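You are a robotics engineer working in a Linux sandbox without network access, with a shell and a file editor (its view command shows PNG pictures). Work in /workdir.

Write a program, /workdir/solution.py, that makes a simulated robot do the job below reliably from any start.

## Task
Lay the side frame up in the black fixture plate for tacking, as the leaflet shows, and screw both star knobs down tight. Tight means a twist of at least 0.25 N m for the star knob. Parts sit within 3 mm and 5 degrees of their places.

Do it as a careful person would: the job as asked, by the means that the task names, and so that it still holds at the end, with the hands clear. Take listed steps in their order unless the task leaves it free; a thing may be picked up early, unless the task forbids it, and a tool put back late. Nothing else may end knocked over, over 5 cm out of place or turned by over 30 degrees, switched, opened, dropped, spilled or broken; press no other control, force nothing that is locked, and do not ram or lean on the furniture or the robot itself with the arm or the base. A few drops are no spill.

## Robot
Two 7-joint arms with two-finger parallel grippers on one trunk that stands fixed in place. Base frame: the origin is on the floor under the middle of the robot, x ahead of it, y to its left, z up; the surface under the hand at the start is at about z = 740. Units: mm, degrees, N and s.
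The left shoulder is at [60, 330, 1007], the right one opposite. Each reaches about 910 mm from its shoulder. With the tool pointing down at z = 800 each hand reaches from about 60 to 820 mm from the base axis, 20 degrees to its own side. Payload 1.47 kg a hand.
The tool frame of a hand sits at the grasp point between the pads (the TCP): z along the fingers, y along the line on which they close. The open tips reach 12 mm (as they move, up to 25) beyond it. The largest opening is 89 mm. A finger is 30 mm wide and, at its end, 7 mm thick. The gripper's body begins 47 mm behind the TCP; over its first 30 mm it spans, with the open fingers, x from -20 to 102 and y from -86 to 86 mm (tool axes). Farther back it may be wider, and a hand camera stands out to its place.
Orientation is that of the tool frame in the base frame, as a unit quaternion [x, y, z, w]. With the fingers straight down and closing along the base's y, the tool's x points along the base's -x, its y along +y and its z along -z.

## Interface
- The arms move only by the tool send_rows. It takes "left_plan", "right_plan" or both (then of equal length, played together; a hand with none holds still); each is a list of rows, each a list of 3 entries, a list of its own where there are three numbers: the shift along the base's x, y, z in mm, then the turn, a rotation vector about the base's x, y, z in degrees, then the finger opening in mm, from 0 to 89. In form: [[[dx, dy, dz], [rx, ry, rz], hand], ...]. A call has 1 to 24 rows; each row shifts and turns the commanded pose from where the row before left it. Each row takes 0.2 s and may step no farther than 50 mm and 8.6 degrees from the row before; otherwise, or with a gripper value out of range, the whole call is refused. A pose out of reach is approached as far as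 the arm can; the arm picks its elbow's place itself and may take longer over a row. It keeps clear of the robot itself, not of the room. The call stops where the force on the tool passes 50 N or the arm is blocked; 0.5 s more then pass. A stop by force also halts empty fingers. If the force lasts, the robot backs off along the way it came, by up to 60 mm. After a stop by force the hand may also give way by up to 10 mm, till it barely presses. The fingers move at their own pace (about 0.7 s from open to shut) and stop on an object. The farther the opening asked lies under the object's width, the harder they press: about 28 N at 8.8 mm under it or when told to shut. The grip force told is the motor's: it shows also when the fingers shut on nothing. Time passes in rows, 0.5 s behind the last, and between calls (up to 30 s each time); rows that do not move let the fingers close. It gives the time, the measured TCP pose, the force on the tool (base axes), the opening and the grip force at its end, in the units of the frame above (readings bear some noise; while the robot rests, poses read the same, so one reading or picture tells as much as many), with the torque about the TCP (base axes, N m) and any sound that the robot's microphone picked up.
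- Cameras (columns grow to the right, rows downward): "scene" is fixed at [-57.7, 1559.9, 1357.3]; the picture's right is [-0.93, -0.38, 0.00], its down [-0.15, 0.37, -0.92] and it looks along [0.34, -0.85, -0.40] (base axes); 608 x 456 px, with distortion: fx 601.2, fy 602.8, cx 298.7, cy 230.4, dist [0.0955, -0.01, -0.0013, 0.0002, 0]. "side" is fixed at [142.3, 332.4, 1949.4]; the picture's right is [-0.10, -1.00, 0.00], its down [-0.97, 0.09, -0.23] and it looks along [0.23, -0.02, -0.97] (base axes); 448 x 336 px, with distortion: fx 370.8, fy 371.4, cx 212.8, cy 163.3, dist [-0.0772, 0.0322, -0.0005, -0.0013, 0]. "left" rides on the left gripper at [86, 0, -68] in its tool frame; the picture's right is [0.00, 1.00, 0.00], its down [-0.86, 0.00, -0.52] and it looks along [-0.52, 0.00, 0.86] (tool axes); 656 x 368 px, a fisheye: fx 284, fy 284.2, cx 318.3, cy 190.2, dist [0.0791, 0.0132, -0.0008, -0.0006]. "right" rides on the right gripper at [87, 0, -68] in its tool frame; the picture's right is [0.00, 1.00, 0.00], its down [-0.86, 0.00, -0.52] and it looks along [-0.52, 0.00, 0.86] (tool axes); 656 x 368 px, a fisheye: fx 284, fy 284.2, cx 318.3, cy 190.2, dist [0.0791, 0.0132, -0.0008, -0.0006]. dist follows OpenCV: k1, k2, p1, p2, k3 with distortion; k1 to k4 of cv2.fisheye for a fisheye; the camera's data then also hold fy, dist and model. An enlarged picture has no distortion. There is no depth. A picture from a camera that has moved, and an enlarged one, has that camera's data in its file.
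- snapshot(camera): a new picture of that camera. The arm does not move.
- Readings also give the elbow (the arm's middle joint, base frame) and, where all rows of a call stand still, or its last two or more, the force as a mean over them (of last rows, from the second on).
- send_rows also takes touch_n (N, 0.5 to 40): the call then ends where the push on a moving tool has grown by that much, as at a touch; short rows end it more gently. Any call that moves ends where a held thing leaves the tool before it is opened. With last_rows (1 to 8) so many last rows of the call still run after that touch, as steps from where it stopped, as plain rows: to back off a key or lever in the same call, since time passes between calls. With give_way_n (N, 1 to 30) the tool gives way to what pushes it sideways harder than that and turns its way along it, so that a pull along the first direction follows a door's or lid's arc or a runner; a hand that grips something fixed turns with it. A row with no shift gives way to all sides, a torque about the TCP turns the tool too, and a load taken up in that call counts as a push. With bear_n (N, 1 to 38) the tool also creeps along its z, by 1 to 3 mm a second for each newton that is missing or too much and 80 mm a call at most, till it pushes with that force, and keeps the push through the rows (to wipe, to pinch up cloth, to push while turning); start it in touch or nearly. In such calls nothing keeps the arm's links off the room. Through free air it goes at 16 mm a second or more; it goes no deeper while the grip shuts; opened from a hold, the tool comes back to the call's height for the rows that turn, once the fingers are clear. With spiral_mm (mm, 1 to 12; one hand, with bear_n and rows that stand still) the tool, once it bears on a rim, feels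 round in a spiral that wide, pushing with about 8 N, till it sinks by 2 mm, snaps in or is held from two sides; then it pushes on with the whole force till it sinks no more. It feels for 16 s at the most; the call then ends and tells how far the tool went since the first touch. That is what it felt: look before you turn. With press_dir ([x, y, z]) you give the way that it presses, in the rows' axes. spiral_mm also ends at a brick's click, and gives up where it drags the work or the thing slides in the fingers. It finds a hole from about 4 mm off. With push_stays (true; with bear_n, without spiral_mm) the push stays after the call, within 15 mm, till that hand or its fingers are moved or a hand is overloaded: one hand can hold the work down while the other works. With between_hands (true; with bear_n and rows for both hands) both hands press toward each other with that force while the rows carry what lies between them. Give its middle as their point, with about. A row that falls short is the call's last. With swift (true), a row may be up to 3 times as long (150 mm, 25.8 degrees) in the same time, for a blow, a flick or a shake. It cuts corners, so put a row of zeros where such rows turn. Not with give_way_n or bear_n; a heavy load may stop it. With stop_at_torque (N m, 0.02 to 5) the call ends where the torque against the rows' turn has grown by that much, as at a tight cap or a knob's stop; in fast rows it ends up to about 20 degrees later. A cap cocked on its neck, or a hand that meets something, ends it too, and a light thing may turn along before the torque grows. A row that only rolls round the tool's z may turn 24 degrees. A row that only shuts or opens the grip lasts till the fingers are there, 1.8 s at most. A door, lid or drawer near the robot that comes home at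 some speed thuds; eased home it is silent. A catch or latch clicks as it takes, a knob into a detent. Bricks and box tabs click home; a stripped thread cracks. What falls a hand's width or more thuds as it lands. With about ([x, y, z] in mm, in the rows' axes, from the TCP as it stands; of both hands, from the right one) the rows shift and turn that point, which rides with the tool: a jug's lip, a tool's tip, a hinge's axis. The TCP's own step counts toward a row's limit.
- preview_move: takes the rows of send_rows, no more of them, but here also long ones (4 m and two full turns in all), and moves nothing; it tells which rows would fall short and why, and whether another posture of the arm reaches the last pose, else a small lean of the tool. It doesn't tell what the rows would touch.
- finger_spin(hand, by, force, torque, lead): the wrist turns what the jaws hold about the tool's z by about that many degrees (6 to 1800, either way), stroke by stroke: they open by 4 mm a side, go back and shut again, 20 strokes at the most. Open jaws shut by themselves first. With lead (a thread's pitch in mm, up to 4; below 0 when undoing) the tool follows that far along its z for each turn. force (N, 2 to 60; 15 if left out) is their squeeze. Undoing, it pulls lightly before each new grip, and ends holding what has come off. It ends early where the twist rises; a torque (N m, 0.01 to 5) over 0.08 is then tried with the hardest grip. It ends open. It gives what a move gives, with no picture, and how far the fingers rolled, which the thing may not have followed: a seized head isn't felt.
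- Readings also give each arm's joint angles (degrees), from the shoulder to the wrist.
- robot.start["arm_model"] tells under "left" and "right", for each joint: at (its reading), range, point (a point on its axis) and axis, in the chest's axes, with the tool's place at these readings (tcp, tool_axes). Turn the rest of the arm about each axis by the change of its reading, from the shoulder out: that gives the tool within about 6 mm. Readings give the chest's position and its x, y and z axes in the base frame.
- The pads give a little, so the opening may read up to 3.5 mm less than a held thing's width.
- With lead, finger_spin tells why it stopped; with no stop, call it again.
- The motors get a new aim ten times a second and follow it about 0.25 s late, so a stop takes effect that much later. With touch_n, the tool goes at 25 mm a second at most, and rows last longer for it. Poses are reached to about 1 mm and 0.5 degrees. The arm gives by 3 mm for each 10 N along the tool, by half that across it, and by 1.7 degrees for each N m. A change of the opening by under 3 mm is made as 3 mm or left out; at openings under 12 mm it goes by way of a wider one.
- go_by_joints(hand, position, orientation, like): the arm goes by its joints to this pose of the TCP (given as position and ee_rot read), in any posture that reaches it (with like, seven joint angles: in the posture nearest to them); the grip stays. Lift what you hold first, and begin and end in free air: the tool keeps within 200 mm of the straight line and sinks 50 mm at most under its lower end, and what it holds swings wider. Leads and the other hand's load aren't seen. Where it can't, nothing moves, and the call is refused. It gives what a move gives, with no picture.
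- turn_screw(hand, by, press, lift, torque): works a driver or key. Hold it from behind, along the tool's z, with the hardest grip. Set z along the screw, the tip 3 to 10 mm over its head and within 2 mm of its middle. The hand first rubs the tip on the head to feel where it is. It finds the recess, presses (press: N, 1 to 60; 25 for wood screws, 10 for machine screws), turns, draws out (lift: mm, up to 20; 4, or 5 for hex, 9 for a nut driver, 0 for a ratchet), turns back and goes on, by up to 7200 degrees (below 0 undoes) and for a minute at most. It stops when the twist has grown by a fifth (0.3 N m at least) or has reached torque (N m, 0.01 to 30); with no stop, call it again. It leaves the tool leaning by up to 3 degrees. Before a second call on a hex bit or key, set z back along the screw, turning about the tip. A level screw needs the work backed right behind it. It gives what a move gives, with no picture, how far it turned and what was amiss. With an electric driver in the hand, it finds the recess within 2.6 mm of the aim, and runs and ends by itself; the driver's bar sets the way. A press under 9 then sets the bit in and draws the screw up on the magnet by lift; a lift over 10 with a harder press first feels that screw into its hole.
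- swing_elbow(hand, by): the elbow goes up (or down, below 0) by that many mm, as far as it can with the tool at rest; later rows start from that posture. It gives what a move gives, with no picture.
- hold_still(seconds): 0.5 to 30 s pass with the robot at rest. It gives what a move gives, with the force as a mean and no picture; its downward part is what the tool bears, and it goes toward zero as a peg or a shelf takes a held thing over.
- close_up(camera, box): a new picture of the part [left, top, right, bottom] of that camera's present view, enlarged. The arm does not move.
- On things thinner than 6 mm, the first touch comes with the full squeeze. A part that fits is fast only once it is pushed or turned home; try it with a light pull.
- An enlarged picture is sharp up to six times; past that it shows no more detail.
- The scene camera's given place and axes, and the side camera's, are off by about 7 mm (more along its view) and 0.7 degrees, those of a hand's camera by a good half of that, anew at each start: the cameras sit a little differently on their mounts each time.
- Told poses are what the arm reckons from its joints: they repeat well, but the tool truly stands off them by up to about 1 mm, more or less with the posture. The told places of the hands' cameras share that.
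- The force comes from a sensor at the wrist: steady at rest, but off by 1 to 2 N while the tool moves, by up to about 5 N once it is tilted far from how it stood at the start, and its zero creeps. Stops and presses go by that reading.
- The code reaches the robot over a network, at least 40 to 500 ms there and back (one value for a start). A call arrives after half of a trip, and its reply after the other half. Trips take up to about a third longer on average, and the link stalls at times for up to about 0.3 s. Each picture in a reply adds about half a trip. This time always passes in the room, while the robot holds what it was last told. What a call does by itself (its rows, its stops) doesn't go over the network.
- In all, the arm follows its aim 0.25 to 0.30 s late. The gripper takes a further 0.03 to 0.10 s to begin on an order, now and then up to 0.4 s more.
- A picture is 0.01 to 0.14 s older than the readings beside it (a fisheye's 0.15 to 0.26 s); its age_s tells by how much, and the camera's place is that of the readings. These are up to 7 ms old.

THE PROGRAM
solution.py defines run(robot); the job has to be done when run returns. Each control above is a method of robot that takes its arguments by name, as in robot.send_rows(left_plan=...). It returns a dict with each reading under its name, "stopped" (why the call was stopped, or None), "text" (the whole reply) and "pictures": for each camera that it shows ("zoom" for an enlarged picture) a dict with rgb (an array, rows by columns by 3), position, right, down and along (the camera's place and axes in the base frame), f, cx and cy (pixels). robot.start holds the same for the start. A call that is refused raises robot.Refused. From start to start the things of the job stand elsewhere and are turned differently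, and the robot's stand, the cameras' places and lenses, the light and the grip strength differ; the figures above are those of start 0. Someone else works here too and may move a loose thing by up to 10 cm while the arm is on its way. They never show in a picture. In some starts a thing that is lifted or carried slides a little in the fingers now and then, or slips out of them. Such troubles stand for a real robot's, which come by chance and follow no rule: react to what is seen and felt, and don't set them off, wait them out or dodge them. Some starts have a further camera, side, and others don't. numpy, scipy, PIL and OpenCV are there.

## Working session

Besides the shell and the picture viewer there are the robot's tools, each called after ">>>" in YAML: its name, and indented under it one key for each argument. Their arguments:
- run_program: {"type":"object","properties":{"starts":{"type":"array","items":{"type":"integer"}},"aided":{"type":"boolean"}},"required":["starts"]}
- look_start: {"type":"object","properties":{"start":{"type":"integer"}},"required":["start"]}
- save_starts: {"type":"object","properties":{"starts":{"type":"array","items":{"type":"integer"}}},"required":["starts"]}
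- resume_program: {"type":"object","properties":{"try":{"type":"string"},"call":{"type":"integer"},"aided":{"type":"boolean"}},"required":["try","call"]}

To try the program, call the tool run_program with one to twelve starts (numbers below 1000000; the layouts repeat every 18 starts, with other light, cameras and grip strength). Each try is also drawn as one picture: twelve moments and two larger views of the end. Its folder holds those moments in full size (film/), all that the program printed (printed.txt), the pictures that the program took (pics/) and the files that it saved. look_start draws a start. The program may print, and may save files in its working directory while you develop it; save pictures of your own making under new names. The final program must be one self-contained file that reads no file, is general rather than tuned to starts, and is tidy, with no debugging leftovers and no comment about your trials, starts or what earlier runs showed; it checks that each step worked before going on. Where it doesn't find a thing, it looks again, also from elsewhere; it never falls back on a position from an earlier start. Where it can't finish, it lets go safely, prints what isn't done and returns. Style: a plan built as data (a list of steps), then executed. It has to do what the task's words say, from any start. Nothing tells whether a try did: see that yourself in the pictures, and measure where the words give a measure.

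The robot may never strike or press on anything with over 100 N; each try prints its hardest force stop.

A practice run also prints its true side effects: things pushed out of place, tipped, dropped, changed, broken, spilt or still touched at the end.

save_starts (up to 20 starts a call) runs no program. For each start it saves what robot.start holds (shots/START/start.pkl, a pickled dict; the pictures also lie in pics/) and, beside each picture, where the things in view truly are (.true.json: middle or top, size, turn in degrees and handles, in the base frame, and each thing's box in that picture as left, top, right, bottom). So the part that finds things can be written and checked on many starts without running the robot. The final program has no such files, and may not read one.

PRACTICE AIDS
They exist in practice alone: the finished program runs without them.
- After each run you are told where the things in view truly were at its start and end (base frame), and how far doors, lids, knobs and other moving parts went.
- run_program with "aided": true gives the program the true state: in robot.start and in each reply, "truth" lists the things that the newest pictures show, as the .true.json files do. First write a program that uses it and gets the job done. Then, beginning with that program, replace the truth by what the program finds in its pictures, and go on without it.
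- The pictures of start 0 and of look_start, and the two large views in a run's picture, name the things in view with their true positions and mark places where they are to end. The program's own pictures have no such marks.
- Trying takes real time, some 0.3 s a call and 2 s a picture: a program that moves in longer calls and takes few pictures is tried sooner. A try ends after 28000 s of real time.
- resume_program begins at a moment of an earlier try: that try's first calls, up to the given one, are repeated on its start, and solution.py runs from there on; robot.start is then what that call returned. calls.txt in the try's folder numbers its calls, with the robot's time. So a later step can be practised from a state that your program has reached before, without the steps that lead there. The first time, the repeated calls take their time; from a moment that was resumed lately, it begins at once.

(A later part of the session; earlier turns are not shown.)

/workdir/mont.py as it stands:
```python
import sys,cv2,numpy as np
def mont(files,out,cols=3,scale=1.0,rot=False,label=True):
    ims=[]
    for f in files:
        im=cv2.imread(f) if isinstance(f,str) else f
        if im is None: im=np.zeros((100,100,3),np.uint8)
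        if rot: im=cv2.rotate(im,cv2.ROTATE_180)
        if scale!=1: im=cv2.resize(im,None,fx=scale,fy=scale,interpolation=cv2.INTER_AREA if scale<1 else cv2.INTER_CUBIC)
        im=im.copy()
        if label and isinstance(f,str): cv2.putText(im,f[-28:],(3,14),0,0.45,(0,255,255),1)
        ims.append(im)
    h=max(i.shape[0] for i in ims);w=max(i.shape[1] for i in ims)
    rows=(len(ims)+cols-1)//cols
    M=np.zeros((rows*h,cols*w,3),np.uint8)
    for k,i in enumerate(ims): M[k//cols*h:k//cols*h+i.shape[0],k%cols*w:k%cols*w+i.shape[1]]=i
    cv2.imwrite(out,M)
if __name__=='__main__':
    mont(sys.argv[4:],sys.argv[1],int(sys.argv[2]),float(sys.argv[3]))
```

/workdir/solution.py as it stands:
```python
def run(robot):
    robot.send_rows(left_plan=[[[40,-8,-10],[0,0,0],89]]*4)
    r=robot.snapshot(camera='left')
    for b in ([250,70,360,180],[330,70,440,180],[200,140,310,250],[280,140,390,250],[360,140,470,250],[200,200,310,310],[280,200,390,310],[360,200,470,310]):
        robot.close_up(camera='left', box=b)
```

View /workdir/tmp/a.png

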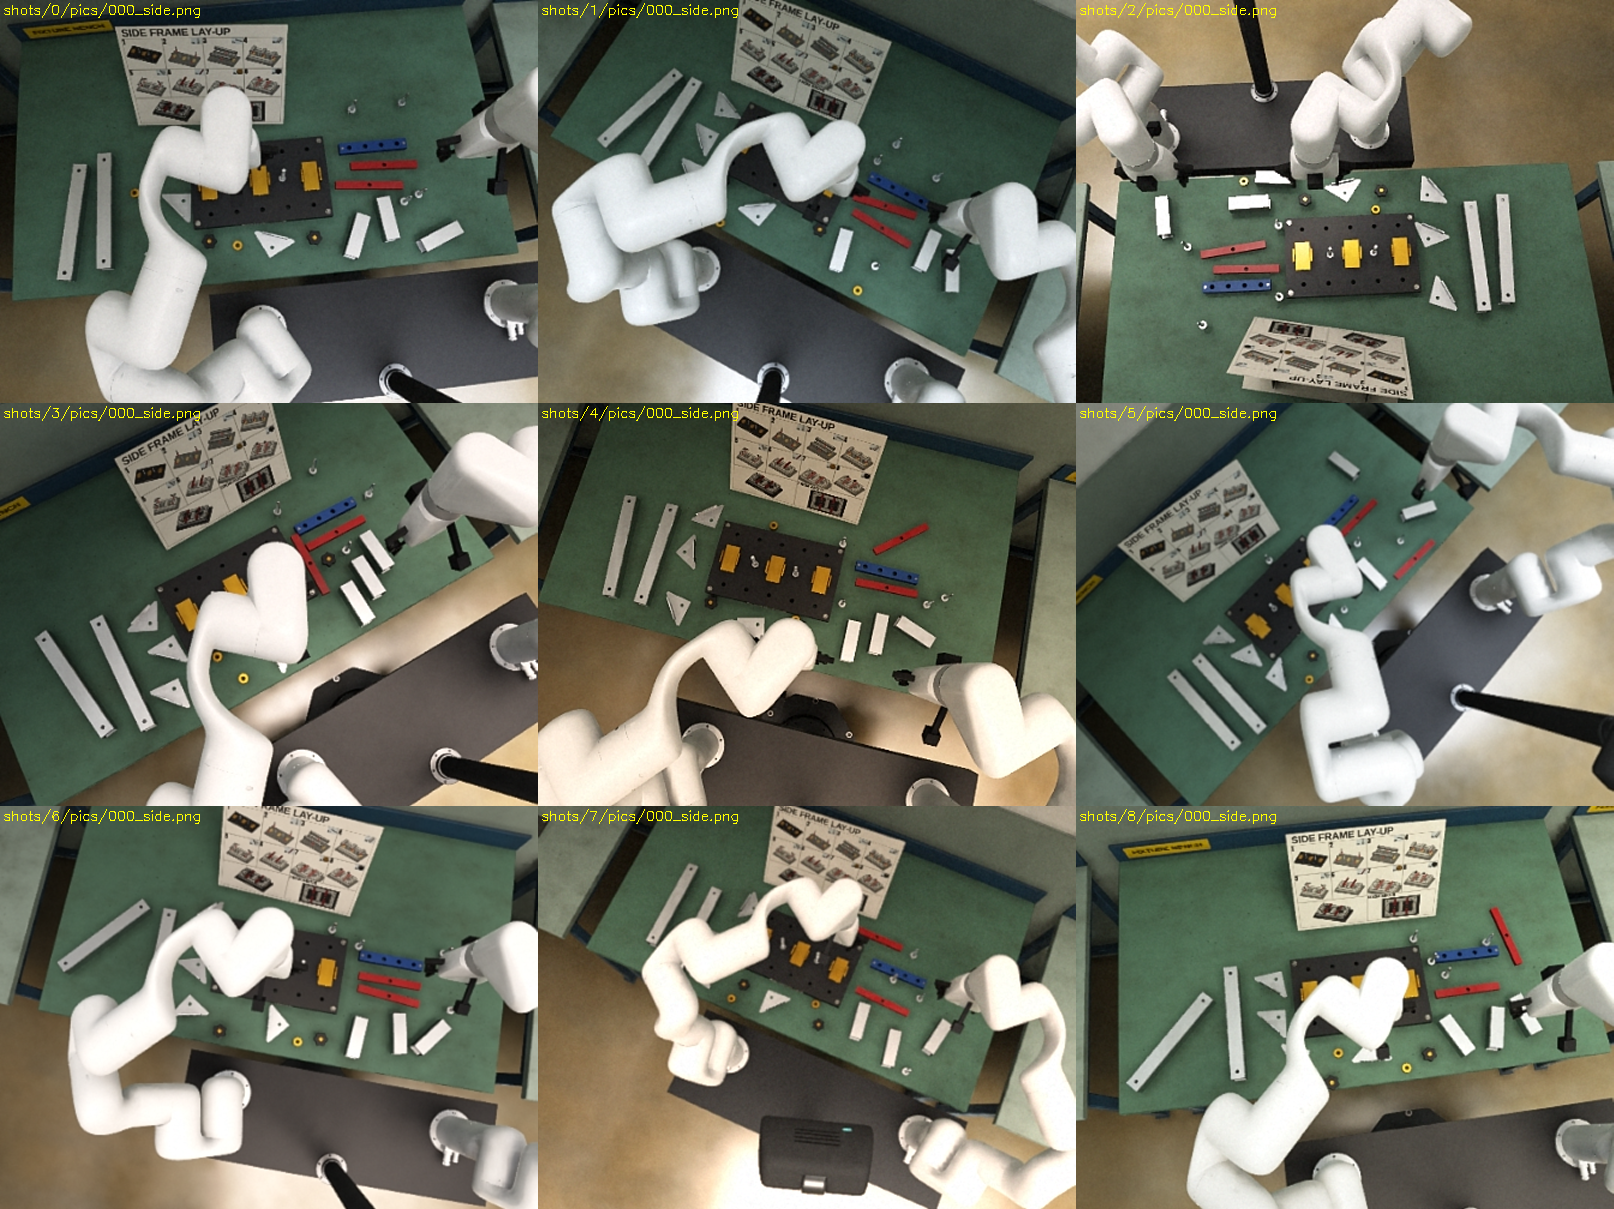

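View /workdir/tmp/b.png

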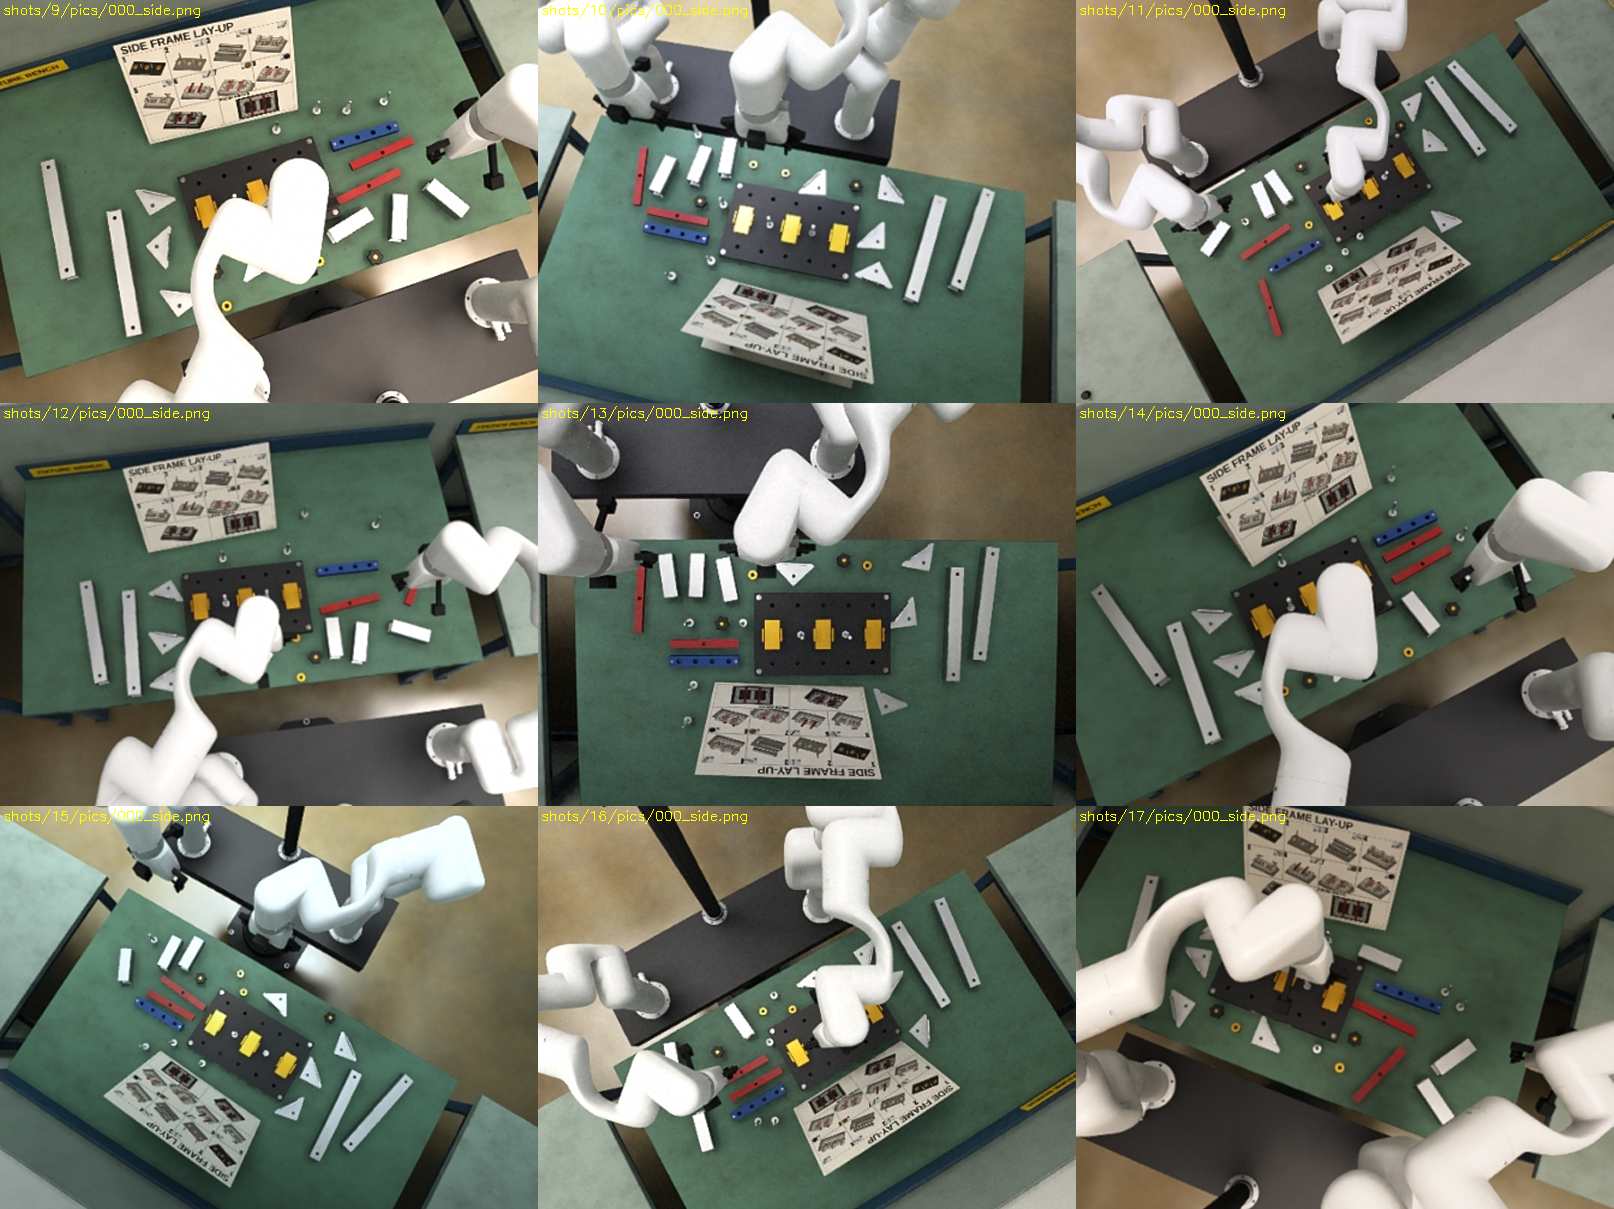

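```bash
cd /workdir; cat > tr.py <<'E'
import json,glob,pickle,collections
def truth(s):
    T={}
    for f in glob.glob(f'shots/{s}/pics/*.true.json'):
        for t in json.load(open(f))['things']:
            T[(t['name'],tuple(t['centre']))]=t
    return list(T.values())
if __name__=='__main__':
  by=collections.defaultdict(list)
  for s in range(18):
    st=pickle.load(open(f'shots/{s}/start.pkl','rb'))
    T=truth(s)
    print(s,len(T),st['left_position'],st['right_position'],st['chest position'],st['left_joint angles'],list(st['pictures']))
    for t in T: by[t['name']].append((s,t['centre'],t['yaw'],t['size'],t['tilt']))
  for n,v in by.items():
    import numpy as np
    c=np.array([x[1] for x in v])
    print(n,len(v),c.min(0),c.max(0),set(tuple(x[3]) for x in v),set(x[4] for x in v))
    print('  ',[(x[0],int(x[1][0]),int(x[1][1]),int(x[2])) for x in v])
  print(st.keys()); print(st['pictures']['left'].keys())
E
python3 tr.py
```

```text
0 16 [410.9, 356.5, 1078.8] [379.4, -97.4, 1131.7] [0.0, -0.1, 1007.0] [59.5, -39.6, -44.4, 120.7, -26.5, 89.9, -157.4] ['scene', 'right', 'left', 'side']
1 16 [377.6, 103.1, 1066.5] [423.5, -187.1, 1041.2] [-0.1, 0.0, 1007.0] [51.2, -17.8, -13.2, 118.1, -4.1, 79.2, -140.7] ['scene', 'right', 'left', 'side']
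2 16 [357.8, 159.5, 1126.0] [342.5, -190.3, 1115.3] [0.2, -0.1, 1007.1] [60.7, -27.4, -22.2, 114.4, -10.0, 91.3, -139.5] ['scene', 'right', 'left', 'side']
3 16 [388.7, 249.9, 1102.3] [386.7, -62.6, 1129.8] [-0.1, -0.0, 1007.1] [76.8, -41.1, -41.2, 118.5, -25.8, 94.3, -138.9] ['scene', 'right', 'left', 'side']
4 16 [364.8, 142.6, 1094.5] [366.2, -138.7, 1117.8] [-0.1, -0.0, 1007.2] [61.2, -25.5, -22.7, 118.4, -9.6, 85.5, -138.7] ['scene', 'right', 'left', 'side']
5 16 [459.8, 49.4, 1003.6] [426.0, -318.8, 1055.8] [-0.0, 0.1, 1006.9] [28.0, 2.5, 7.2, 108.0, -0.4, 69.7, -144.6] ['scene', 'right', 'left', 'side']
6 16 [365.1, 284.9, 1089.3] [441.4, -140.5, 1038.1] [0.1, 0.0, 1007.2] [80.1, -53.9, -41.2, 123.8, -32.7, 100.1, -133.6] ['scene', 'right', 'left', 'side']
7 16 [439.5, 144.1, 1067.9] [406.4, -220.7, 1073.2] [-0.1, 0.1, 1007.0] [81.7, -17.4, -47.8, 111.7, -13.0, 80.5, -142.6] ['scene', 'right', 'left', 'side']
8 16 [412.3, 211.7, 1028.1] [369.9, -128.8, 1097.2] [0.1, -0.1, 1007.0] [83.0, -36.7, -49.9, 126.0, -27.7, 80.8, -135.8] ['scene', 'right', 'left', 'side']
9 16 [363.8, 144.7, 1123.1] [406.7, -222.5, 1095.9] [0.0, 0.1, 1007.0] [60.5, -24.8, -21.7, 113.2, -8.9, 90.0, -139.4] ['scene', 'right', 'left', 'side']
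10 16 [370.7, 127.0, 1127.6] [356.3, -164.1, 1102.5] [0.0, -0.1, 1007.1] [40.8, -19.6, -5.9, 110.1, -2.0, 89.4, -144.8] ['scene', 'right', 'left', 'side']
11 16 [460.3, 49.4, 1004.5] [348.0, -305.2, 1099.8] [0.2, 0.1, 1007.2] [28.0, 2.4, 7.2, 108.0, -0.4, 69.6, -144.6] ['scene', 'right', 'left', 'side']
12 16 [341.5, 191.9, 1117.3] [455.6, -220.4, 1089.0] [0.1, -0.0, 1007.1] [51.7, -32.9, -17.4, 120.4, -9.3, 91.2, -143.2] ['scene', 'right', 'left', 'side']
13 16 [356.6, 161.8, 1111.9] [373.8, -117.3, 1115.0] [-0.1, 0.0, 1007.0] [60.8, -28.6, -22.6, 117.5, -10.6, 89.2, -139.2] ['scene', 'right', 'left', 'side']
14 16 [374.3, 116.4, 1077.0] [351.3, -173.4, 1117.8] [0.1, 0.0, 1007.0] [39.8, -19.2, -4.6, 118.2, -1.5, 81.0, -144.3] ['scene', 'right', 'left', 'side']
15 16 [356.8, 161.2, 1091.8] [361.0, -151.5, 1132.5] [0.0, -0.1, 1007.1] [61.5, -29.4, -23.6, 121.2, -11.4, 86.2, -138.5] ['scene', 'right', 'left', 'side']
16 16 [449.1, 112.7, 1054.7] [408.8, -217.4, 1027.2] [-0.1, 0.0, 1007.0] [27.3, -6.6, 1.8, 109.8, 0.2, 76.8, -151.0] ['scene', 'right', 'left', 'side']
17 16 [391.5, -1.9, 1129.2] [400.3, -500.6, 1047.5] [0.1, 0.1, 1006.9] [41.0, -0.5, 4.0, 90.8, 0.0, 89.7, -135.0] ['scene', 'right', 'left', 'side']
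locating pin 72 [ 212. -372.  782.] [826. 257. 782.] {(22.0, 22.0, 84.0)} {0}
   [(0, 652, -133, 151), (0, 377, -133, -85), (0, 643, 16, 176), (0, 361, -89, 118), (1, 613, -160, -148), (1, 578, 17, -173), (1, 650, -12, -23), (1, 300, -110, 85), (2, 360, 42, 161), (2, 567, 41, -155), (2, 413, -221, -1), (2, 635, -171, -29), (3, 510, -71, 91), (3, 767, -118, -139), (3, 703, 38, -73), (3, 625, -221, 130), (4, 641, -264, -43), (4, 608, -214, 115), (4, 551, 34, 95), (4, 732, 71, 175), (5, 687, 105, 22), (5, 383, 56, -106), (5, 403, -255, -71), (5, 506, -146, 171), (6, 589, 113, -92), (6, 411, -275, 119), (6, 554, 26, 60), (6, 580, -233, 95), (7, 607, -104, -140), (7, 498, -71, 20), (7, 230, -216, 137), (7, 473, -174, -130), (8, 656, -193, -115), (8, 569, -50, -14), (8, 616, -18, 52), (8, 691, 22, -54), (9, 685, -74, -112), (9, 655, -262, 173), (9, 665, 48, -159), (9, 660, -153, -48), (10, 421, -11, 36), (10, 212, -148, 69), (10, 589, -4, 25), (10, 654, -102, 53), (11, 350, -265, 64), (11, 603, -29, 31), (11, 623, -102, -84), (11, 584, 40, 17), (12, 703, 257, -69), (12, 704, 53, -3), (12, 761, -242, 15), (12, 826, -21, -82), (13, 523, 80, -74), (13, 694, -58, 56), (13, 522, -67, 57), (13, 793, -76, -111), (14, 683, 130, -82), (14, 533, -349, -30), (14, 684, -215, -120), (14, 786, -266, -53), (15, 737, 22, 85), (15, 746, 143, 16), (15, 465, -237, 46), (15, 798, -55, 174), (16, 254, 36, 160), (16, 580, -207, 85), (16, 605, -159, 149), (16, 380, -52, -46), (17, 305, -48, 11), (17, 602, 35, -22), (17, 551, -372, 59), (17, 576, -321, 75)]
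corner gusset 72 [233.  87. 751.] [740. 575. 751.] {(80.0, 80.0, 22.0)} {0}
   [(0, 282, 575, 131), (0, 406, 538, -94), (0, 566, 553, -90), (0, 299, 275, 116), (1, 286, 496, -87), (1, 400, 518, -90), (1, 536, 499, 110), (1, 296, 267, 168), (2, 262, 514, -99), (2, 390, 492, -71), (2, 576, 514, -110), (2, 233, 237, -35), (3, 387, 535, -93), (3, 490, 491, -86), (3, 619, 504, 155), (3, 358, 243, -135), (4, 421, 524, -101), (4, 739, 506, 175), (4, 606, 513, 61), (4, 410, 278, -76), (5, 389, 351, 10), (5, 508, 400, -109), (5, 620, 421, -88), (5, 374, 136, 169), (6, 265, 488, -33), (6, 391, 506, -74), (6, 584, 496, 178), (6, 279, 247, -131), (7, 276, 517, 77), (7, 380, 529, -91), (7, 557, 497, -142), (7, 266, 259, 2), (8, 381, 414, -111), (8, 491, 460, -93), (8, 602, 454, -83), (8, 358, 194, -48), (9, 324, 416, 110), (9, 452, 417, 25), (9, 595, 411, 105), (9, 321, 198, -33), (10, 264, 480, -91), (10, 419, 434, 7), (10, 550, 460, 126), (10, 289, 234, 10), (11, 294, 447, 178), (11, 428, 438, -117), (11, 676, 329, -94), (11, 258, 114, -5), (12, 360, 464, 162), (12, 481, 454, 120), (12, 607, 446, -64), (12, 381, 194, 142), (13, 333, 574, -10), (13, 498, 526, 7), (13, 740, 496, -72), (13, 365, 221, -47), (14, 384, 347, -93), (14, 509, 351, 124), (14, 644, 359, 106), (14, 356, 93, -24), (15, 437, 550, -81), (15, 574, 493, -87), (15, 716, 472, 12), (15, 442, 253, 120), (16, 293, 385, -175), (16, 419, 407, 162), (16, 606, 417, -164), (16, 290, 165, 100), (17, 273, 361, -100), (17, 416, 366, -80), (17, 533, 360, -161), (17, 300, 87, 91)]
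short cross tube 54 [ 214. -439.  760.] [742.  55. 760.] {(119.0, 40.0, 40.0)} {0}
   [(0, 279, 55, -24), (0, 317, -34, 5), (0, 255, -172, -69), (1, 295, -4, -169), (1, 387, -306, -157), (1, 407, -221, -179), (2, 214, 35, 85), (2, 289, -43, 92), (2, 318, -295, 7), (3, 368, -16, 0), (3, 415, -80, 0), (3, 467, -141, 2), (4, 450, -14, 1), (4, 488, -89, 0), (4, 519, -194, -111), (5, 428, -383, -119), (5, 399, -97, -4), (5, 742, -332, -177), (6, 282, -7, -5), (6, 314, -129, 9), (6, 321, -226, 141), (7, 323, -20, 7), (7, 281, -146, 9), (7, 375, -271, 167), (8, 391, -47, 27), (8, 398, -163, -15), (8, 424, -254, 19), (9, 358, -52, 103), (9, 339, -179, -23), (9, 346, -320, -149), (10, 269, -35, -176), (10, 312, -113, -6), (10, 366, -213, -8), (11, 304, -111, 4), (11, 315, -177, -6), (11, 349, -378, 115), (12, 412, -47, -2), (12, 388, -124, -15), (12, 402, -280, 66), (13, 404, 37, 11), (13, 392, -45, -3), (13, 393, -123, 8), (14, 392, -136, 9), (14, 395, -439, -6), (14, 436, -331, -69), (15, 596, -272, 29), (15, 438, -93, 3), (15, 476, -160, 5), (16, 271, -104, 6), (16, 278, -353, 163), (16, 523, -373, 167), (17, 413, -396, -35), (17, 601, -120, 87), (17, 285, -383, -127)]
drilled rail 36 [373. 450. 760.] [681. 816. 760.] {(320.0, 40.0, 40.0)} {0}
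   [(0, 389, 816, 172), (0, 413, 728, -1), (1, 393, 619, -1), (1, 396, 724, -16), (2, 475, 608, 0), (2, 456, 693, -5), (3, 505, 610, 0), (3, 539, 732, 10), (4, 569, 612, -1), (4, 568, 731, 6), (5, 469, 508, -2), (5, 492, 600, 178), (6, 402, 603, 1), (6, 446, 785, 139), (7, 397, 608, 0), (7, 448, 726, -1), (8, 505, 560, 0), (8, 471, 738, -43), (9, 420, 534, -5), (9, 607, 665, 178), (10, 430, 592, -10), (10, 377, 726, -14), (11, 395, 536, 3), (11, 383, 655, -169), (12, 470, 555, 0), (12, 517, 668, 7), (13, 529, 670, -2), (13, 472, 760, -7), (14, 492, 465, -3), (14, 681, 574, 13), (15, 662, 617, 3), (15, 583, 737, 167), (16, 405, 510, 0), (16, 403, 659, 170), (17, 373, 450, 0), (17, 449, 551, 13)]
clamp bar 36 [ 303. -346.  747.] [797.  35. 747.] {(190.0, 22.0, 14.0)} {0}
   [(0, 419, -4, -95), (0, 473, -54, -93), (1, 407, -81, -94), (1, 471, -62, -80), (2, 423, -92, -83), (2, 482, -53, -91), (3, 528, 33, 178), (3, 572, -80, -90), (4, 797, -103, -50), (4, 633, -89, -88), (5, 325, -245, -93), (5, 572, -219, -90), (6, 423, -88, -95), (6, 469, -86, -90), (7, 419, -64, -93), (7, 622, 35, -91), (8, 522, -111, -89), (8, 675, -264, 11), (9, 444, -140, -82), (9, 520, -208, -84), (10, 377, -292, -168), (10, 479, -140, -90), (11, 636, -333, 169), (11, 440, -240, -86), (12, 515, -117, -83), (12, 572, -346, -32), (13, 455, -209, -4), (13, 581, -31, -90), (14, 514, -217, -86), (14, 579, -225, -87), (15, 574, -46, -95), (15, 633, -62, -89), (16, 418, -180, -90), (16, 475, -157, -90), (17, 303, -227, 156), (17, 452, -189, -96)]
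thrust collar 18 [205. -22. 746.] [744. 650. 746.] {(25.0, 25.0, 12.0)} {0}
   [(0, 457, 650, 3), (1, 205, 340, -19), (2, 320, 330, -2), (3, 342, 344, -85), (4, 744, 292, -99), (5, 311, 301, 113), (6, 486, 520, 107), (7, 227, 400, 128), (8, 386, 284, 95), (9, 261, 312, -172), (10, 281, 148, -109), (11, 256, 272, -1), (12, 428, 64, 13), (13, 365, 426, -86), (14, 370, 270, 68), (15, 461, 136, -139), (16, 280, -22, 58), (17, 282, 181, 88)]
dict_keys(['stopped', 'text', 't', 'left_position', 'left_ee_rot', 'left_wrist_force', 'left_moment', 'left_opening', 'left_grasp_force', 'left_joint angles', 'left_elbow', 'right_position', 'right_ee_rot', 'right_wrist_force', 'right_moment', 'right_opening', 'right_grasp_force', 'right_joint angles', 'right_elbow', 'chest position', 'chest axes', 'pictures', 'arm_model'])
dict_keys(['position', 'right', 'down', 'along', 'f', 'cx', 'cy', 'fy', 'dist', 'model', 'age_s', 'rgb'])
```

>>> run_program:
  starts: [0]

```text
start 0: the program ran to its end; ended at 6 s after 10 calls; force stops 0; side effects: none; picture: runs/003_start0/film.png
truly, at the start (base frame, mm): locating pin middle [652.0, -133.0, 782.0], turned 151.0 degrees; corner gusset middle [282.0, 575.0, 751.0], turned 131.0 degrees; locating pin middle [377.0, -133.0, 782.0], turned -85.0 degrees; corner gusset middle [406.0, 538.0, 751.0], turned -94.0 degrees; locating pin middle [643.0, 16.0, 782.0], turned 176.0 degrees; corner gusset middle [566.0, 553.0, 751.0], turned -90.0 degrees; locating pin middle [361.0, -89.0, 782.0], turned 118.0 degrees; corner gusset middle [299.0, 275.0, 751.0], turned 116.0 degrees; short cross tube middle [279.0, 55.0, 760.0], turned -24.0 degrees; short cross tube middle [317.0, -34.0, 760.0], turned 5.0 degrees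; short cross tube middle [255.0, -172.0, 760.0], turned -69.0 degrees; drilled rail middle [389.0, 816.0, 760.0], turned 172.0 degrees; clamp bar middle [419.0, -4.0, 747.0], turned -95.0 degrees; thrust collar middle [457.0, 650.0, 746.0], turned 3.0 degrees; drilled rail middle [413.0, 728.0, 760.0], turned -1.0 degrees; clamp bar middle [473.0, -54.0, 747.0], turned -93.0 degrees
truly, at the end (base frame, mm): locating pin middle [652.0, -133.0, 782.0], turned 151.0 degrees; corner gusset middle [282.0, 575.0, 751.0], turned 131.0 degrees; locating pin middle [377.0, -133.0, 782.0], turned -85.0 degrees; corner gusset middle [406.0, 538.0, 751.0], turned -94.0 degrees; locating pin middle [643.0, 16.0, 782.0], turned 176.0 degrees; corner gusset middle [566.0, 553.0, 751.0], turned -90.0 degrees; locating pin middle [361.0, -89.0, 782.0], turned 118.0 degrees; corner gusset middle [299.0, 275.0, 751.0], turned 116.0 degrees; short cross tube middle [279.0, 55.0, 760.0], turned -24.0 degrees; short cross tube middle [317.0, -34.0, 760.0], turned 5.0 degrees; short cross tube middle [255.0, -172.0, 760.0], turned -69.0 degrees; drilled rail middle [389.0, 816.0, 760.0], turned 172.0 degrees; clamp bar middle [419.0, -4.0, 747.0], turned -95.0 degrees; thrust collar middle [457.0, 650.0, 746.0], turned 3.0 degrees; drilled rail middle [413.0, 728.0, 760.0], turned -1.0 degrees; clamp bar middle [473.0, -54.0, 747.0], turned -93.0 degrees
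```

```bash
cd /workdir; ls runs/003_start0/pics; python3 -c "
from mont import mont
import glob
f=sorted(glob.glob('runs/003_start0/pics/*zoom.png'))
mont(f[:4],'tmp/a.png',2,1,True); mont(f[4:],'tmp/b.png',2,1,True)"
```

```text
000_left.json
000_left.png
000_right.json
000_right.png
000_scene.json
000_scene.png
000_side.json
000_side.png
002_left.json
002_left.png
003_zoom.json
003_zoom.png
004_zoom.json
004_zoom.png
005_zoom.json
005_zoom.png
006_zoom.json
006_zoom.png
007_zoom.json
007_zoom.png
008_zoom.json
008_zoom.png
010_zoom.json
010_zoom.png
011_zoom.json
011_zoom.png
```

View /workdir/tmp/a.png

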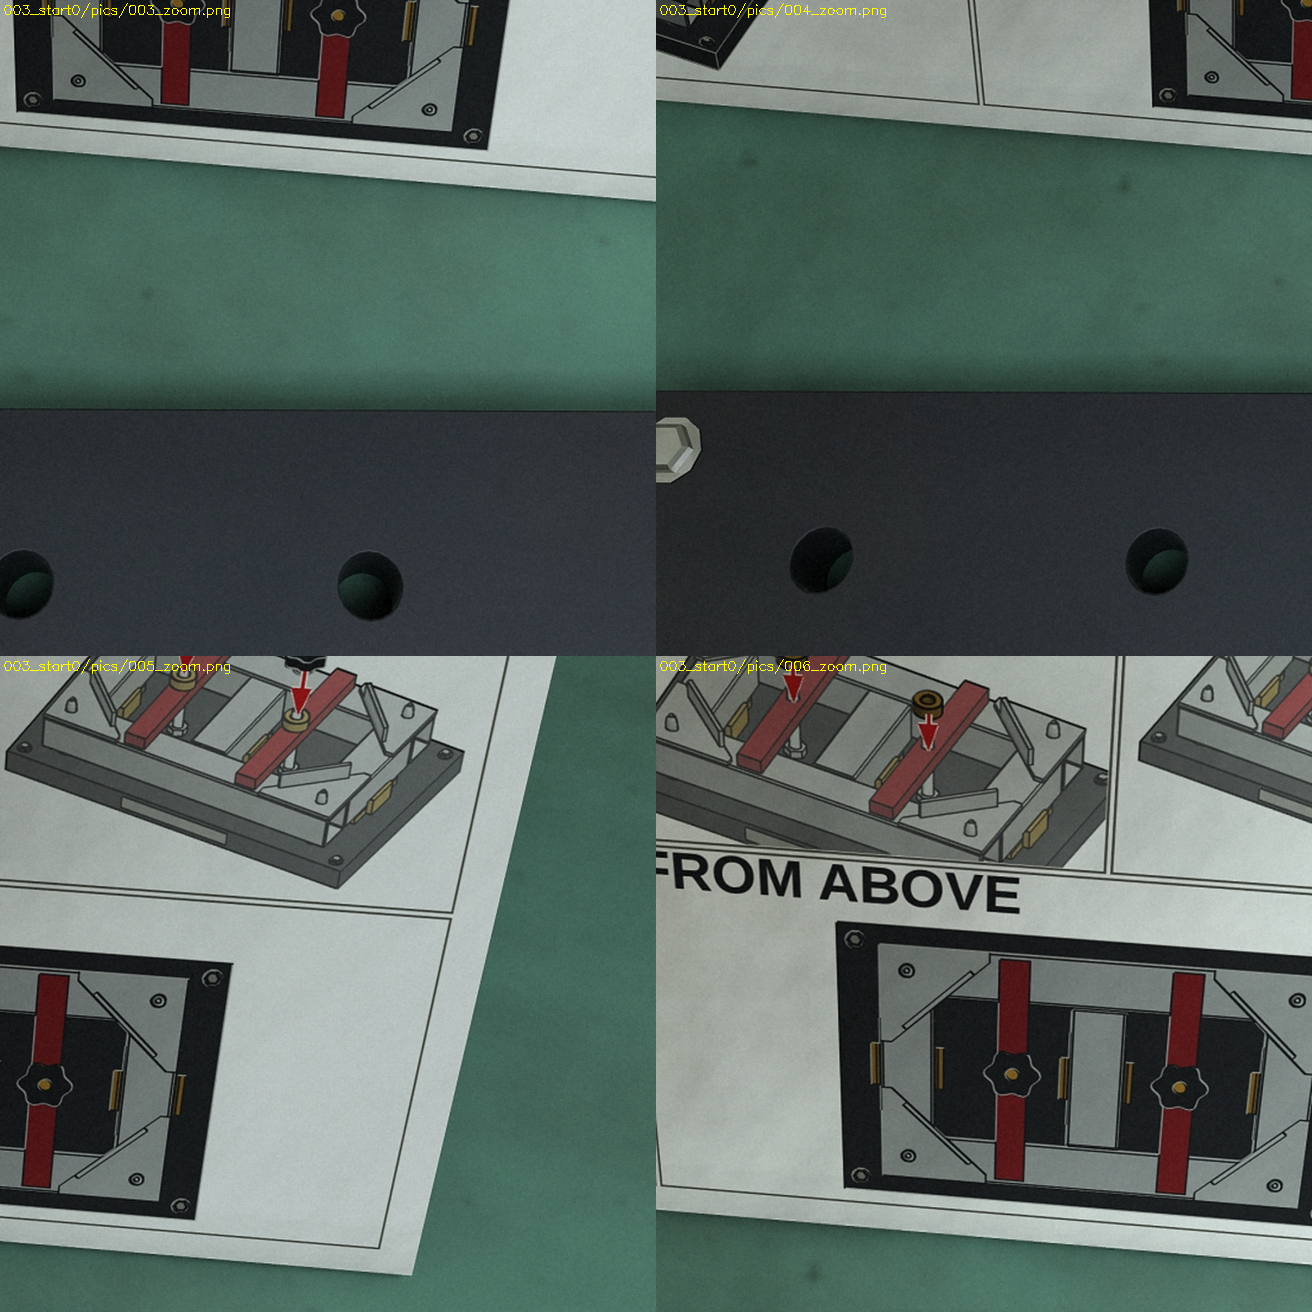

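View /workdir/tmp/b.png

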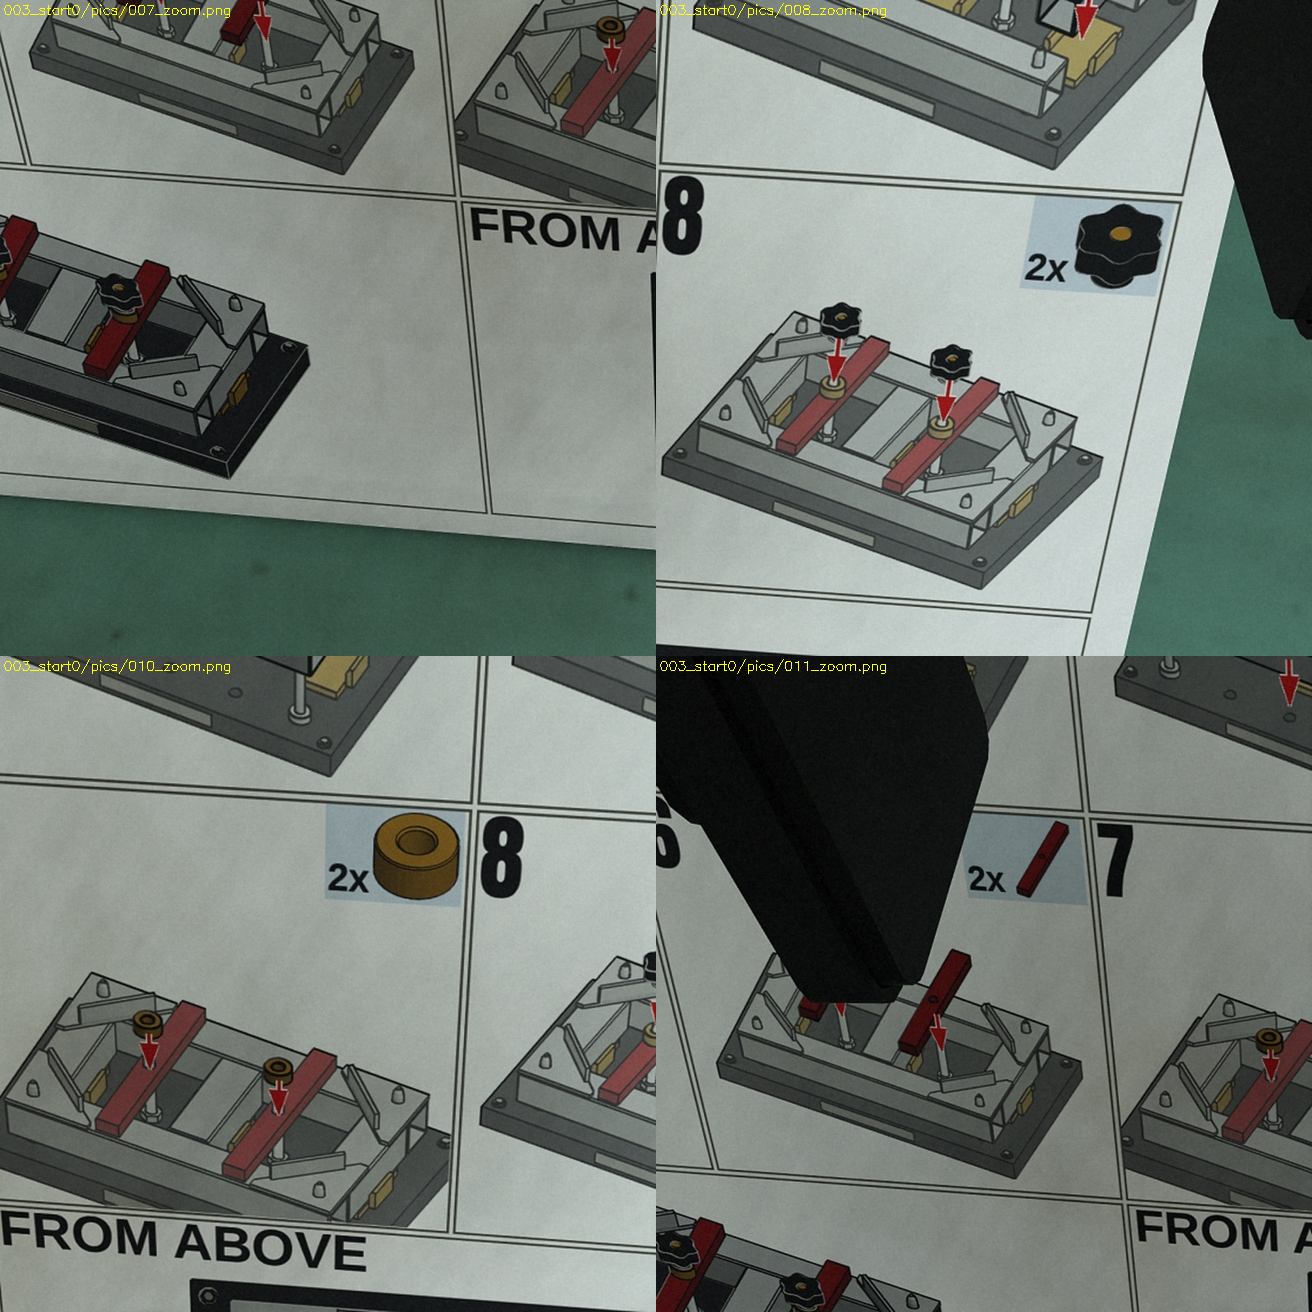

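```bash
cd /workdir; cat > xlib.py <<'E'
import numpy as np, cv2, pickle
from scipy.spatial.transform import Rotation as Rot
DOWN=np.diag([-1.,1.,-1.])
def rz(a): return Rot.from_euler('z',a,degrees=True).as_matrix()
def ry(a): return Rot.from_euler('y',a,degrees=True).as_matrix()
def rx(a): return Rot.from_euler('x',a,degrees=True).as_matrix()
class X:
    def __init__(s,robot):
        s.r=robot; s.last=robot.start; s.log=[]; s.op={'left':89,'right':89}
        s.yaw={'left':0,'right':0}
    def pose(s,h): return np.array(s.last[h+'_position']),Rot.from_quat(s.last[h+'_ee_rot']).as_matrix()
    def rows(s,h,rows,**k):
        for i in range(0,len(rows),24):
            s.last=s.r.send_rows(**{h+'_plan':rows[i:i+24]},**k)
            if s.last['stopped']: print('STOP',s.last['stopped']); break
        return s.last
    def go(s,h,p,yaw=None,tilt=0,op=None,step=40,**k):
        p0,R0=s.pose(h)
        if yaw is None: yaw=s.yaw[h]
        if op is not None: s.op[h]=op
        dy=yaw-s.yaw[h]; s.yaw[h]=yaw
        R1=rz(yaw)@DOWN@ry(tilt)
        rem=Rot.from_matrix((rz(dy)@R0).T@R1).as_rotvec()
        n=int(max(1,np.ceil(np.linalg.norm(np.array(p)-p0)/step),np.ceil((abs(dy)+np.degrees(np.linalg.norm(rem)))/8)))
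        Rs=[rz(dy*i/n)@R0@Rot.from_rotvec(rem*i/n).as_matrix() for i in range(n+1)]
        rows=[[list((np.array(p)-p0)/n),list(Rot.from_matrix(Rs[i+1]@Rs[i].T).as_rotvec(degrees=True)),s.op[h]] for i in range(n)]
        if not k: rows.append([[0,0,0],[0,0,0],s.op[h]])
        r=s.rows(h,rows,**k)
        p2,R2=s.pose(h)
        print(h,'go',np.round(p,1),yaw,tilt,'err',np.round(p2-p,1),np.round(Rot.from_matrix(R2@R1.T).as_rotvec(degrees=True),2),r[h+'_joint angles'],r[h+'_wrist_force'],r[h+'_opening'])
        return r
    def snap(s,cam,box=None,tag=''):
        r=s.r.snapshot(camera=cam) if box is None else s.r.close_up(camera=cam,box=[int(b) for b in box])
        pic=list(r['pictures'].values())[0]
        s.log.append(dict(tag=tag,cam=cam,pic=pic,read={k:v for k,v in r.items() if k!='pictures'}))
        if cam+'_position' in r: s.last=r
        return pic
    def zoom(s,h,P,half=55,tag=''):
        p,R=s.pose(h)
        q=R.T@(np.array(P)-p)-np.array([86,0,-68.])
        c=np.array([q[1],q@[-.856,0,-.517],q@[-.517,0,.856]])
        th=np.arctan2(np.hypot(c[0],c[1]),c[2]); td=th*(1+.079*th**2+.013*th**4)
        uv=284*td*c[:2]/max(1e-9,np.hypot(c[0],c[1]))+[318,190]
        u=np.clip(uv[0],half,656-half);v=np.clip(uv[1],half,368-half)
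        return s.snap(h,[u-half,v-half,u+half,v+half],tag)
    def aim(s,h,P,dist,yaw,tilt=0,**k):
        R=rz(yaw)@DOWN@ry(tilt)
        cam=np.array(P)-dist*R@np.array([-.517,0,.856])
        return s.go(h,cam-R@np.array([86,0,-68.]),yaw,tilt,**k)
    def save(s): pickle.dump(s.log,open('log.pkl','wb'))
E
cat > x1.py <<'E'
def run(robot):
    x=X(robot)
    P=[470,305,762]
    r=x.go('right',[350,-300,1100],0)
    print(r['text'])
    for yaw,d,tilt in [(40,330,0),(90,330,0),(135,300,0),(180,330,0),(225,300,0),(270,330,0),(270,330,20),(180,330,20),(90,330,20),(90,330,-20)]:
        x.aim('left',P,d,yaw,tilt)
        x.snap('left',[144,0,512,368],'plate')
    pic=x.snap('left',[0,0,656,368],'full'); print(pic['rgb'].shape,{k:v for k,v in pic.items() if k!='rgb'})
    pic=x.snap('left',[100,100,400,200],'full'); print(pic['rgb'].shape,{k:v for k,v in pic.items() if k!='rgb'})
    # details
    x.aim('left',[470,235,790],200,90,-20); x.snap('left',[200,70,440,310],'stud')
    x.aim('left',[470,235,790],200,20,-20); x.snap('left',[200,70,440,310],'stud')
    x.aim('left',[470,305,770],170,20,0); x.zoom('left',[470,305,770],90,'seat')
    x.go('left',[400,400,950],90)
    x.aim('left',[406,538,750],170,90,0); x.zoom('left',[406,538,750],100,'gusset')
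    x.aim('left',[406,538,750],170,180,0); x.zoom('left',[406,538,750],100,'gusset')
    x.aim('left',[406,538,750],170,270,0); x.zoom('left',[406,538,750],100,'gusset')
    x.aim('left',[457,650,750],170,270,0); x.zoom('left',[457,650,746],55,'collar')
    x.aim('left',[413,728,780],330,270,0); x.snap('left',[144,0,512,368],'rail')
    x.aim('left',[560,728,780],170,180,-10); x.zoom('left',[560,728,770],80,'railend')
    x.go('left',[400,400,950],90)
    x.aim('left',[290,420,760],170,90,-15); x.zoom('left',[290,420,760],100,'knob')
    x.go('left',[400,400,1000],90)
    x.aim('right',[652,-133,782],170,-60,-20); x.zoom('right',[652,-133,782],90,'pin')
    x.aim('right',[473,-54,747],250,-10,0); x.zoom('right',[473,-54,747],130,'bar')
    x.aim('right',[317,-34,760],220,-10,0); x.zoom('right',[317,-34,760],130,'tube')
    x.go('right',[400,-50,1000],-90,-40)
    x.go('right',[400,50,1000],0,0)
    x.save()
E
cat xlib.py x1.py > solution.py
```

```text
(no output)
```

>>> run_program:
  starts: [0]

```text
start 0: the program ran to its end; ended at 89 s after 54 calls; force stops 1, the hardest at 50 N; side effects: none; picture: runs/004_start0/film.png
truly, at the start (base frame, mm): locating pin middle [652.0, -133.0, 782.0], turned 151.0 degrees; corner gusset middle [282.0, 575.0, 751.0], turned 131.0 degrees; locating pin middle [377.0, -133.0, 782.0], turned -85.0 degrees; corner gusset middle [406.0, 538.0, 751.0], turned -94.0 degrees; locating pin middle [643.0, 16.0, 782.0], turned 176.0 degrees; corner gusset middle [566.0, 553.0, 751.0], turned -90.0 degrees; locating pin middle [361.0, -89.0, 782.0], turned 118.0 degrees; corner gusset middle [299.0, 275.0, 751.0], turned 116.0 degrees; short cross tube middle [279.0, 55.0, 760.0], turned -24.0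 degrees; short cross tube middle [317.0, -34.0, 760.0], turned 5.0 degrees; short cross tube middle [255.0, -172.0, 760.0], turned -69.0 degrees; drilled rail middle [389.0, 816.0, 760.0], turned 172.0 degrees; clamp bar middle [419.0, -4.0, 747.0], turned -95.0 degrees; thrust collar middle [457.0, 650.0, 746.0], turned 3.0 degrees; drilled rail middle [413.0, 728.0, 760.0], turned -1.0 degrees; clamp bar middle [473.0, -54.0, 747.0], turned -93.0 degrees
truly, at the end (base frame, mm): locating pin middle [652.0, -133.0, 782.0], turned 151.0 degrees; corner gusset middle [282.0, 575.0, 751.0], turned 131.0 degrees; locating pin middle [377.0, -133.0, 782.0], turned -85.0 degrees; corner gusset middle [406.0, 538.0, 751.0], turned -94.0 degrees; locating pin middle [643.0, 16.0, 782.0], turned 176.0 degrees; corner gusset middle [566.0, 553.0, 751.0], turned -90.0 degrees; locating pin middle [361.0, -89.0, 782.0], turned 118.0 degrees; corner gusset middle [299.0, 275.0, 751.0], turned 116.0 degrees; short cross tube middle [279.0, 55.0, 760.0], turned -24.0 degrees; short cross tube middle [317.0, -34.0, 760.0], turned 5.0 degrees; short cross tube middle [255.0, -172.0, 760.0], turned -69.0 degrees; drilled rail middle [389.0, 816.0, 760.0], turned 172.0 degrees; clamp bar middle [419.0, -4.0, 747.0], turned -95.0 degrees; thrust collar middle [457.0, 650.0, 746.0], turned 3.0 degrees; drilled rail middle [413.0, 728.0, 760.0], turned -1.0 degrees; clamp bar middle [473.0, -54.0, 747.0], turned -93.0 degrees
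1.0, -69.2, 59.9, -87.7] [-0.3, 0.5, -0.3] 88.7
STOP stopped in row 4 (left hand): the force on the tool passed its limit at 50 N (the readings are from after the stop); the commanded pose is now the measured one
left go [468.2 304.4 847.5] 20 0 err [-2.  -3.8  1.1] [ 0.33 -0.52  0.28] [96.1, -51.3, -85.1, 135.4, -58.6, 66.4, -113.0] [-0.6, -2.0, 0.8] 88.7
left go [400 400 950] 90 0 err [-0.5 -0.4  1. ] [-0.16 -0.32 -0.16] [59.1, -49.8, -57.8, 139.3, -41.6, 76.7, -65.5] [-0.1, 0.0, -0.1] 88.7
left go [406.  536.1 827.5] 90 0 err [-0.4  0.7 -1. ] [ 0.32 -0.   -0.08] [62.3, -50.1, -89.0, 136.8, -60.0, 62.8, -78.0] [-0.2, -0.3, 0.0] 88.7
left go [407.9 538.  827.5] 180 0 err [ 0.5 -0.1  0.8] [-0.23 -0.23  0.23] [62.3, -30.7, -92.7, 138.3, -42.4, 48.6, 0.5] [0.0, -0.1, 0.1] 88.7
left go [406.  539.9 827.5] 270 0 err [-0.2  0.  -0.9] [-0.   -0.16  0.  ] [66.6, -10.0, -98.5, 141.0, -15.9, 38.6, 70.6] [0.1, 0.3, 0.0] 88.7
left go [457.  651.9 827.5] 270 0 err [ 0.5 -0.2 -0.3] [ 0.08  0.24 -0.16] [90.0, -30.9, -124.5, 116.0, -33.7, 50.5, 74.2] [0.1, -0.1, -0.3] 88.7
left go [413.  812.6 994.5] 270 0 err [-0.2 -0.1  0.7] [0.   0.16 0.32] [88.6, -35.3, -125.3, 78.0, -28.6, 81.0, 52.9] [-0.3, 0.2, -0.1] 88.7
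left go [575.3 728.  856. ] 180 -10 err [-0.2 -0.2  0.3] [-0.25  0.1  -0.21] [119.3, -63.7, -123.1, 54.6, -52.1, 91.5, -17.2] [-0.1, -0.2, 0.0] 88.7
left go [400 400 950] 90 0 err [-0.6  0.5 -0.3] [0.24 0.08 0.  ] [62.8, -53.7, -59.5, 138.6, -44.9, 80.2, -62.5] [-0.1, -0.1, -0.1] 88.7
left go [290.  398.1 834.4] 90 -15 err [ 0.7 -0.4  0.1] [-0.46 -0.27  0.21] [45.7, -58.6, -55.7, 169.0, -63.4, 73.9, -49.7] [0.0, -0.4, -0.2] 88.7
left go [ 400  400 1000] 90 0 err [0.3 0.3 0.1] [ 0.24  0.08 -0.4 ] [62.9, -52.7, -54.0, 132.3, -40.3, 86.6, -64.3] [0.2, -0.2, -0.1] 88.7
right go [ 637.9 -108.5  854.2] -60 -20 err [0.3 1.  0.4] [-0.06 -0.04  0.05] [36.3, 35.2, -11.5, 89.7, -16.3, 55.7, -83.9] [-0.3, 0.1, 0.3] 88.7
right go [430.4 -46.5 893. ] -10 0 err [-0.4 -1.   0.3] [ 0.11 -0.01  0.13] [31.7, 4.3, 5.8, 124.7, -0.5, 50.9, -132.3] [0.1, 0.2, 0.4] 88.7
right go [289.7 -29.2 880.3] -10 0 err [-0.5  0.7 -0.4] [-0.01 -0.11  0.13] [38.8, -10.5, 13.9, 143.4, 3.4, 46.8, -119.9] [0.1, 0.0, 0.3] 88.7
right go [ 400  -50 1000] -90 -40 err [0.6 0.6 0.2] [ 0.31 -0.11 -0.3 ] [37.4, 19.1, 18.6, 90.5, -27.3, 105.3, -31.9] [-0.1, -0.1, -0.2] 88.7
right go [ 400   50 1000] 0 0 err [ 0.2 -0.8 -0.2] [ 0.11 -0.34  0.34] [28.2, 6.7, 21.1, 103.9, -2.7, 69.5, -130.2] [0.2, -0.2, -0.2] 88.7
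```

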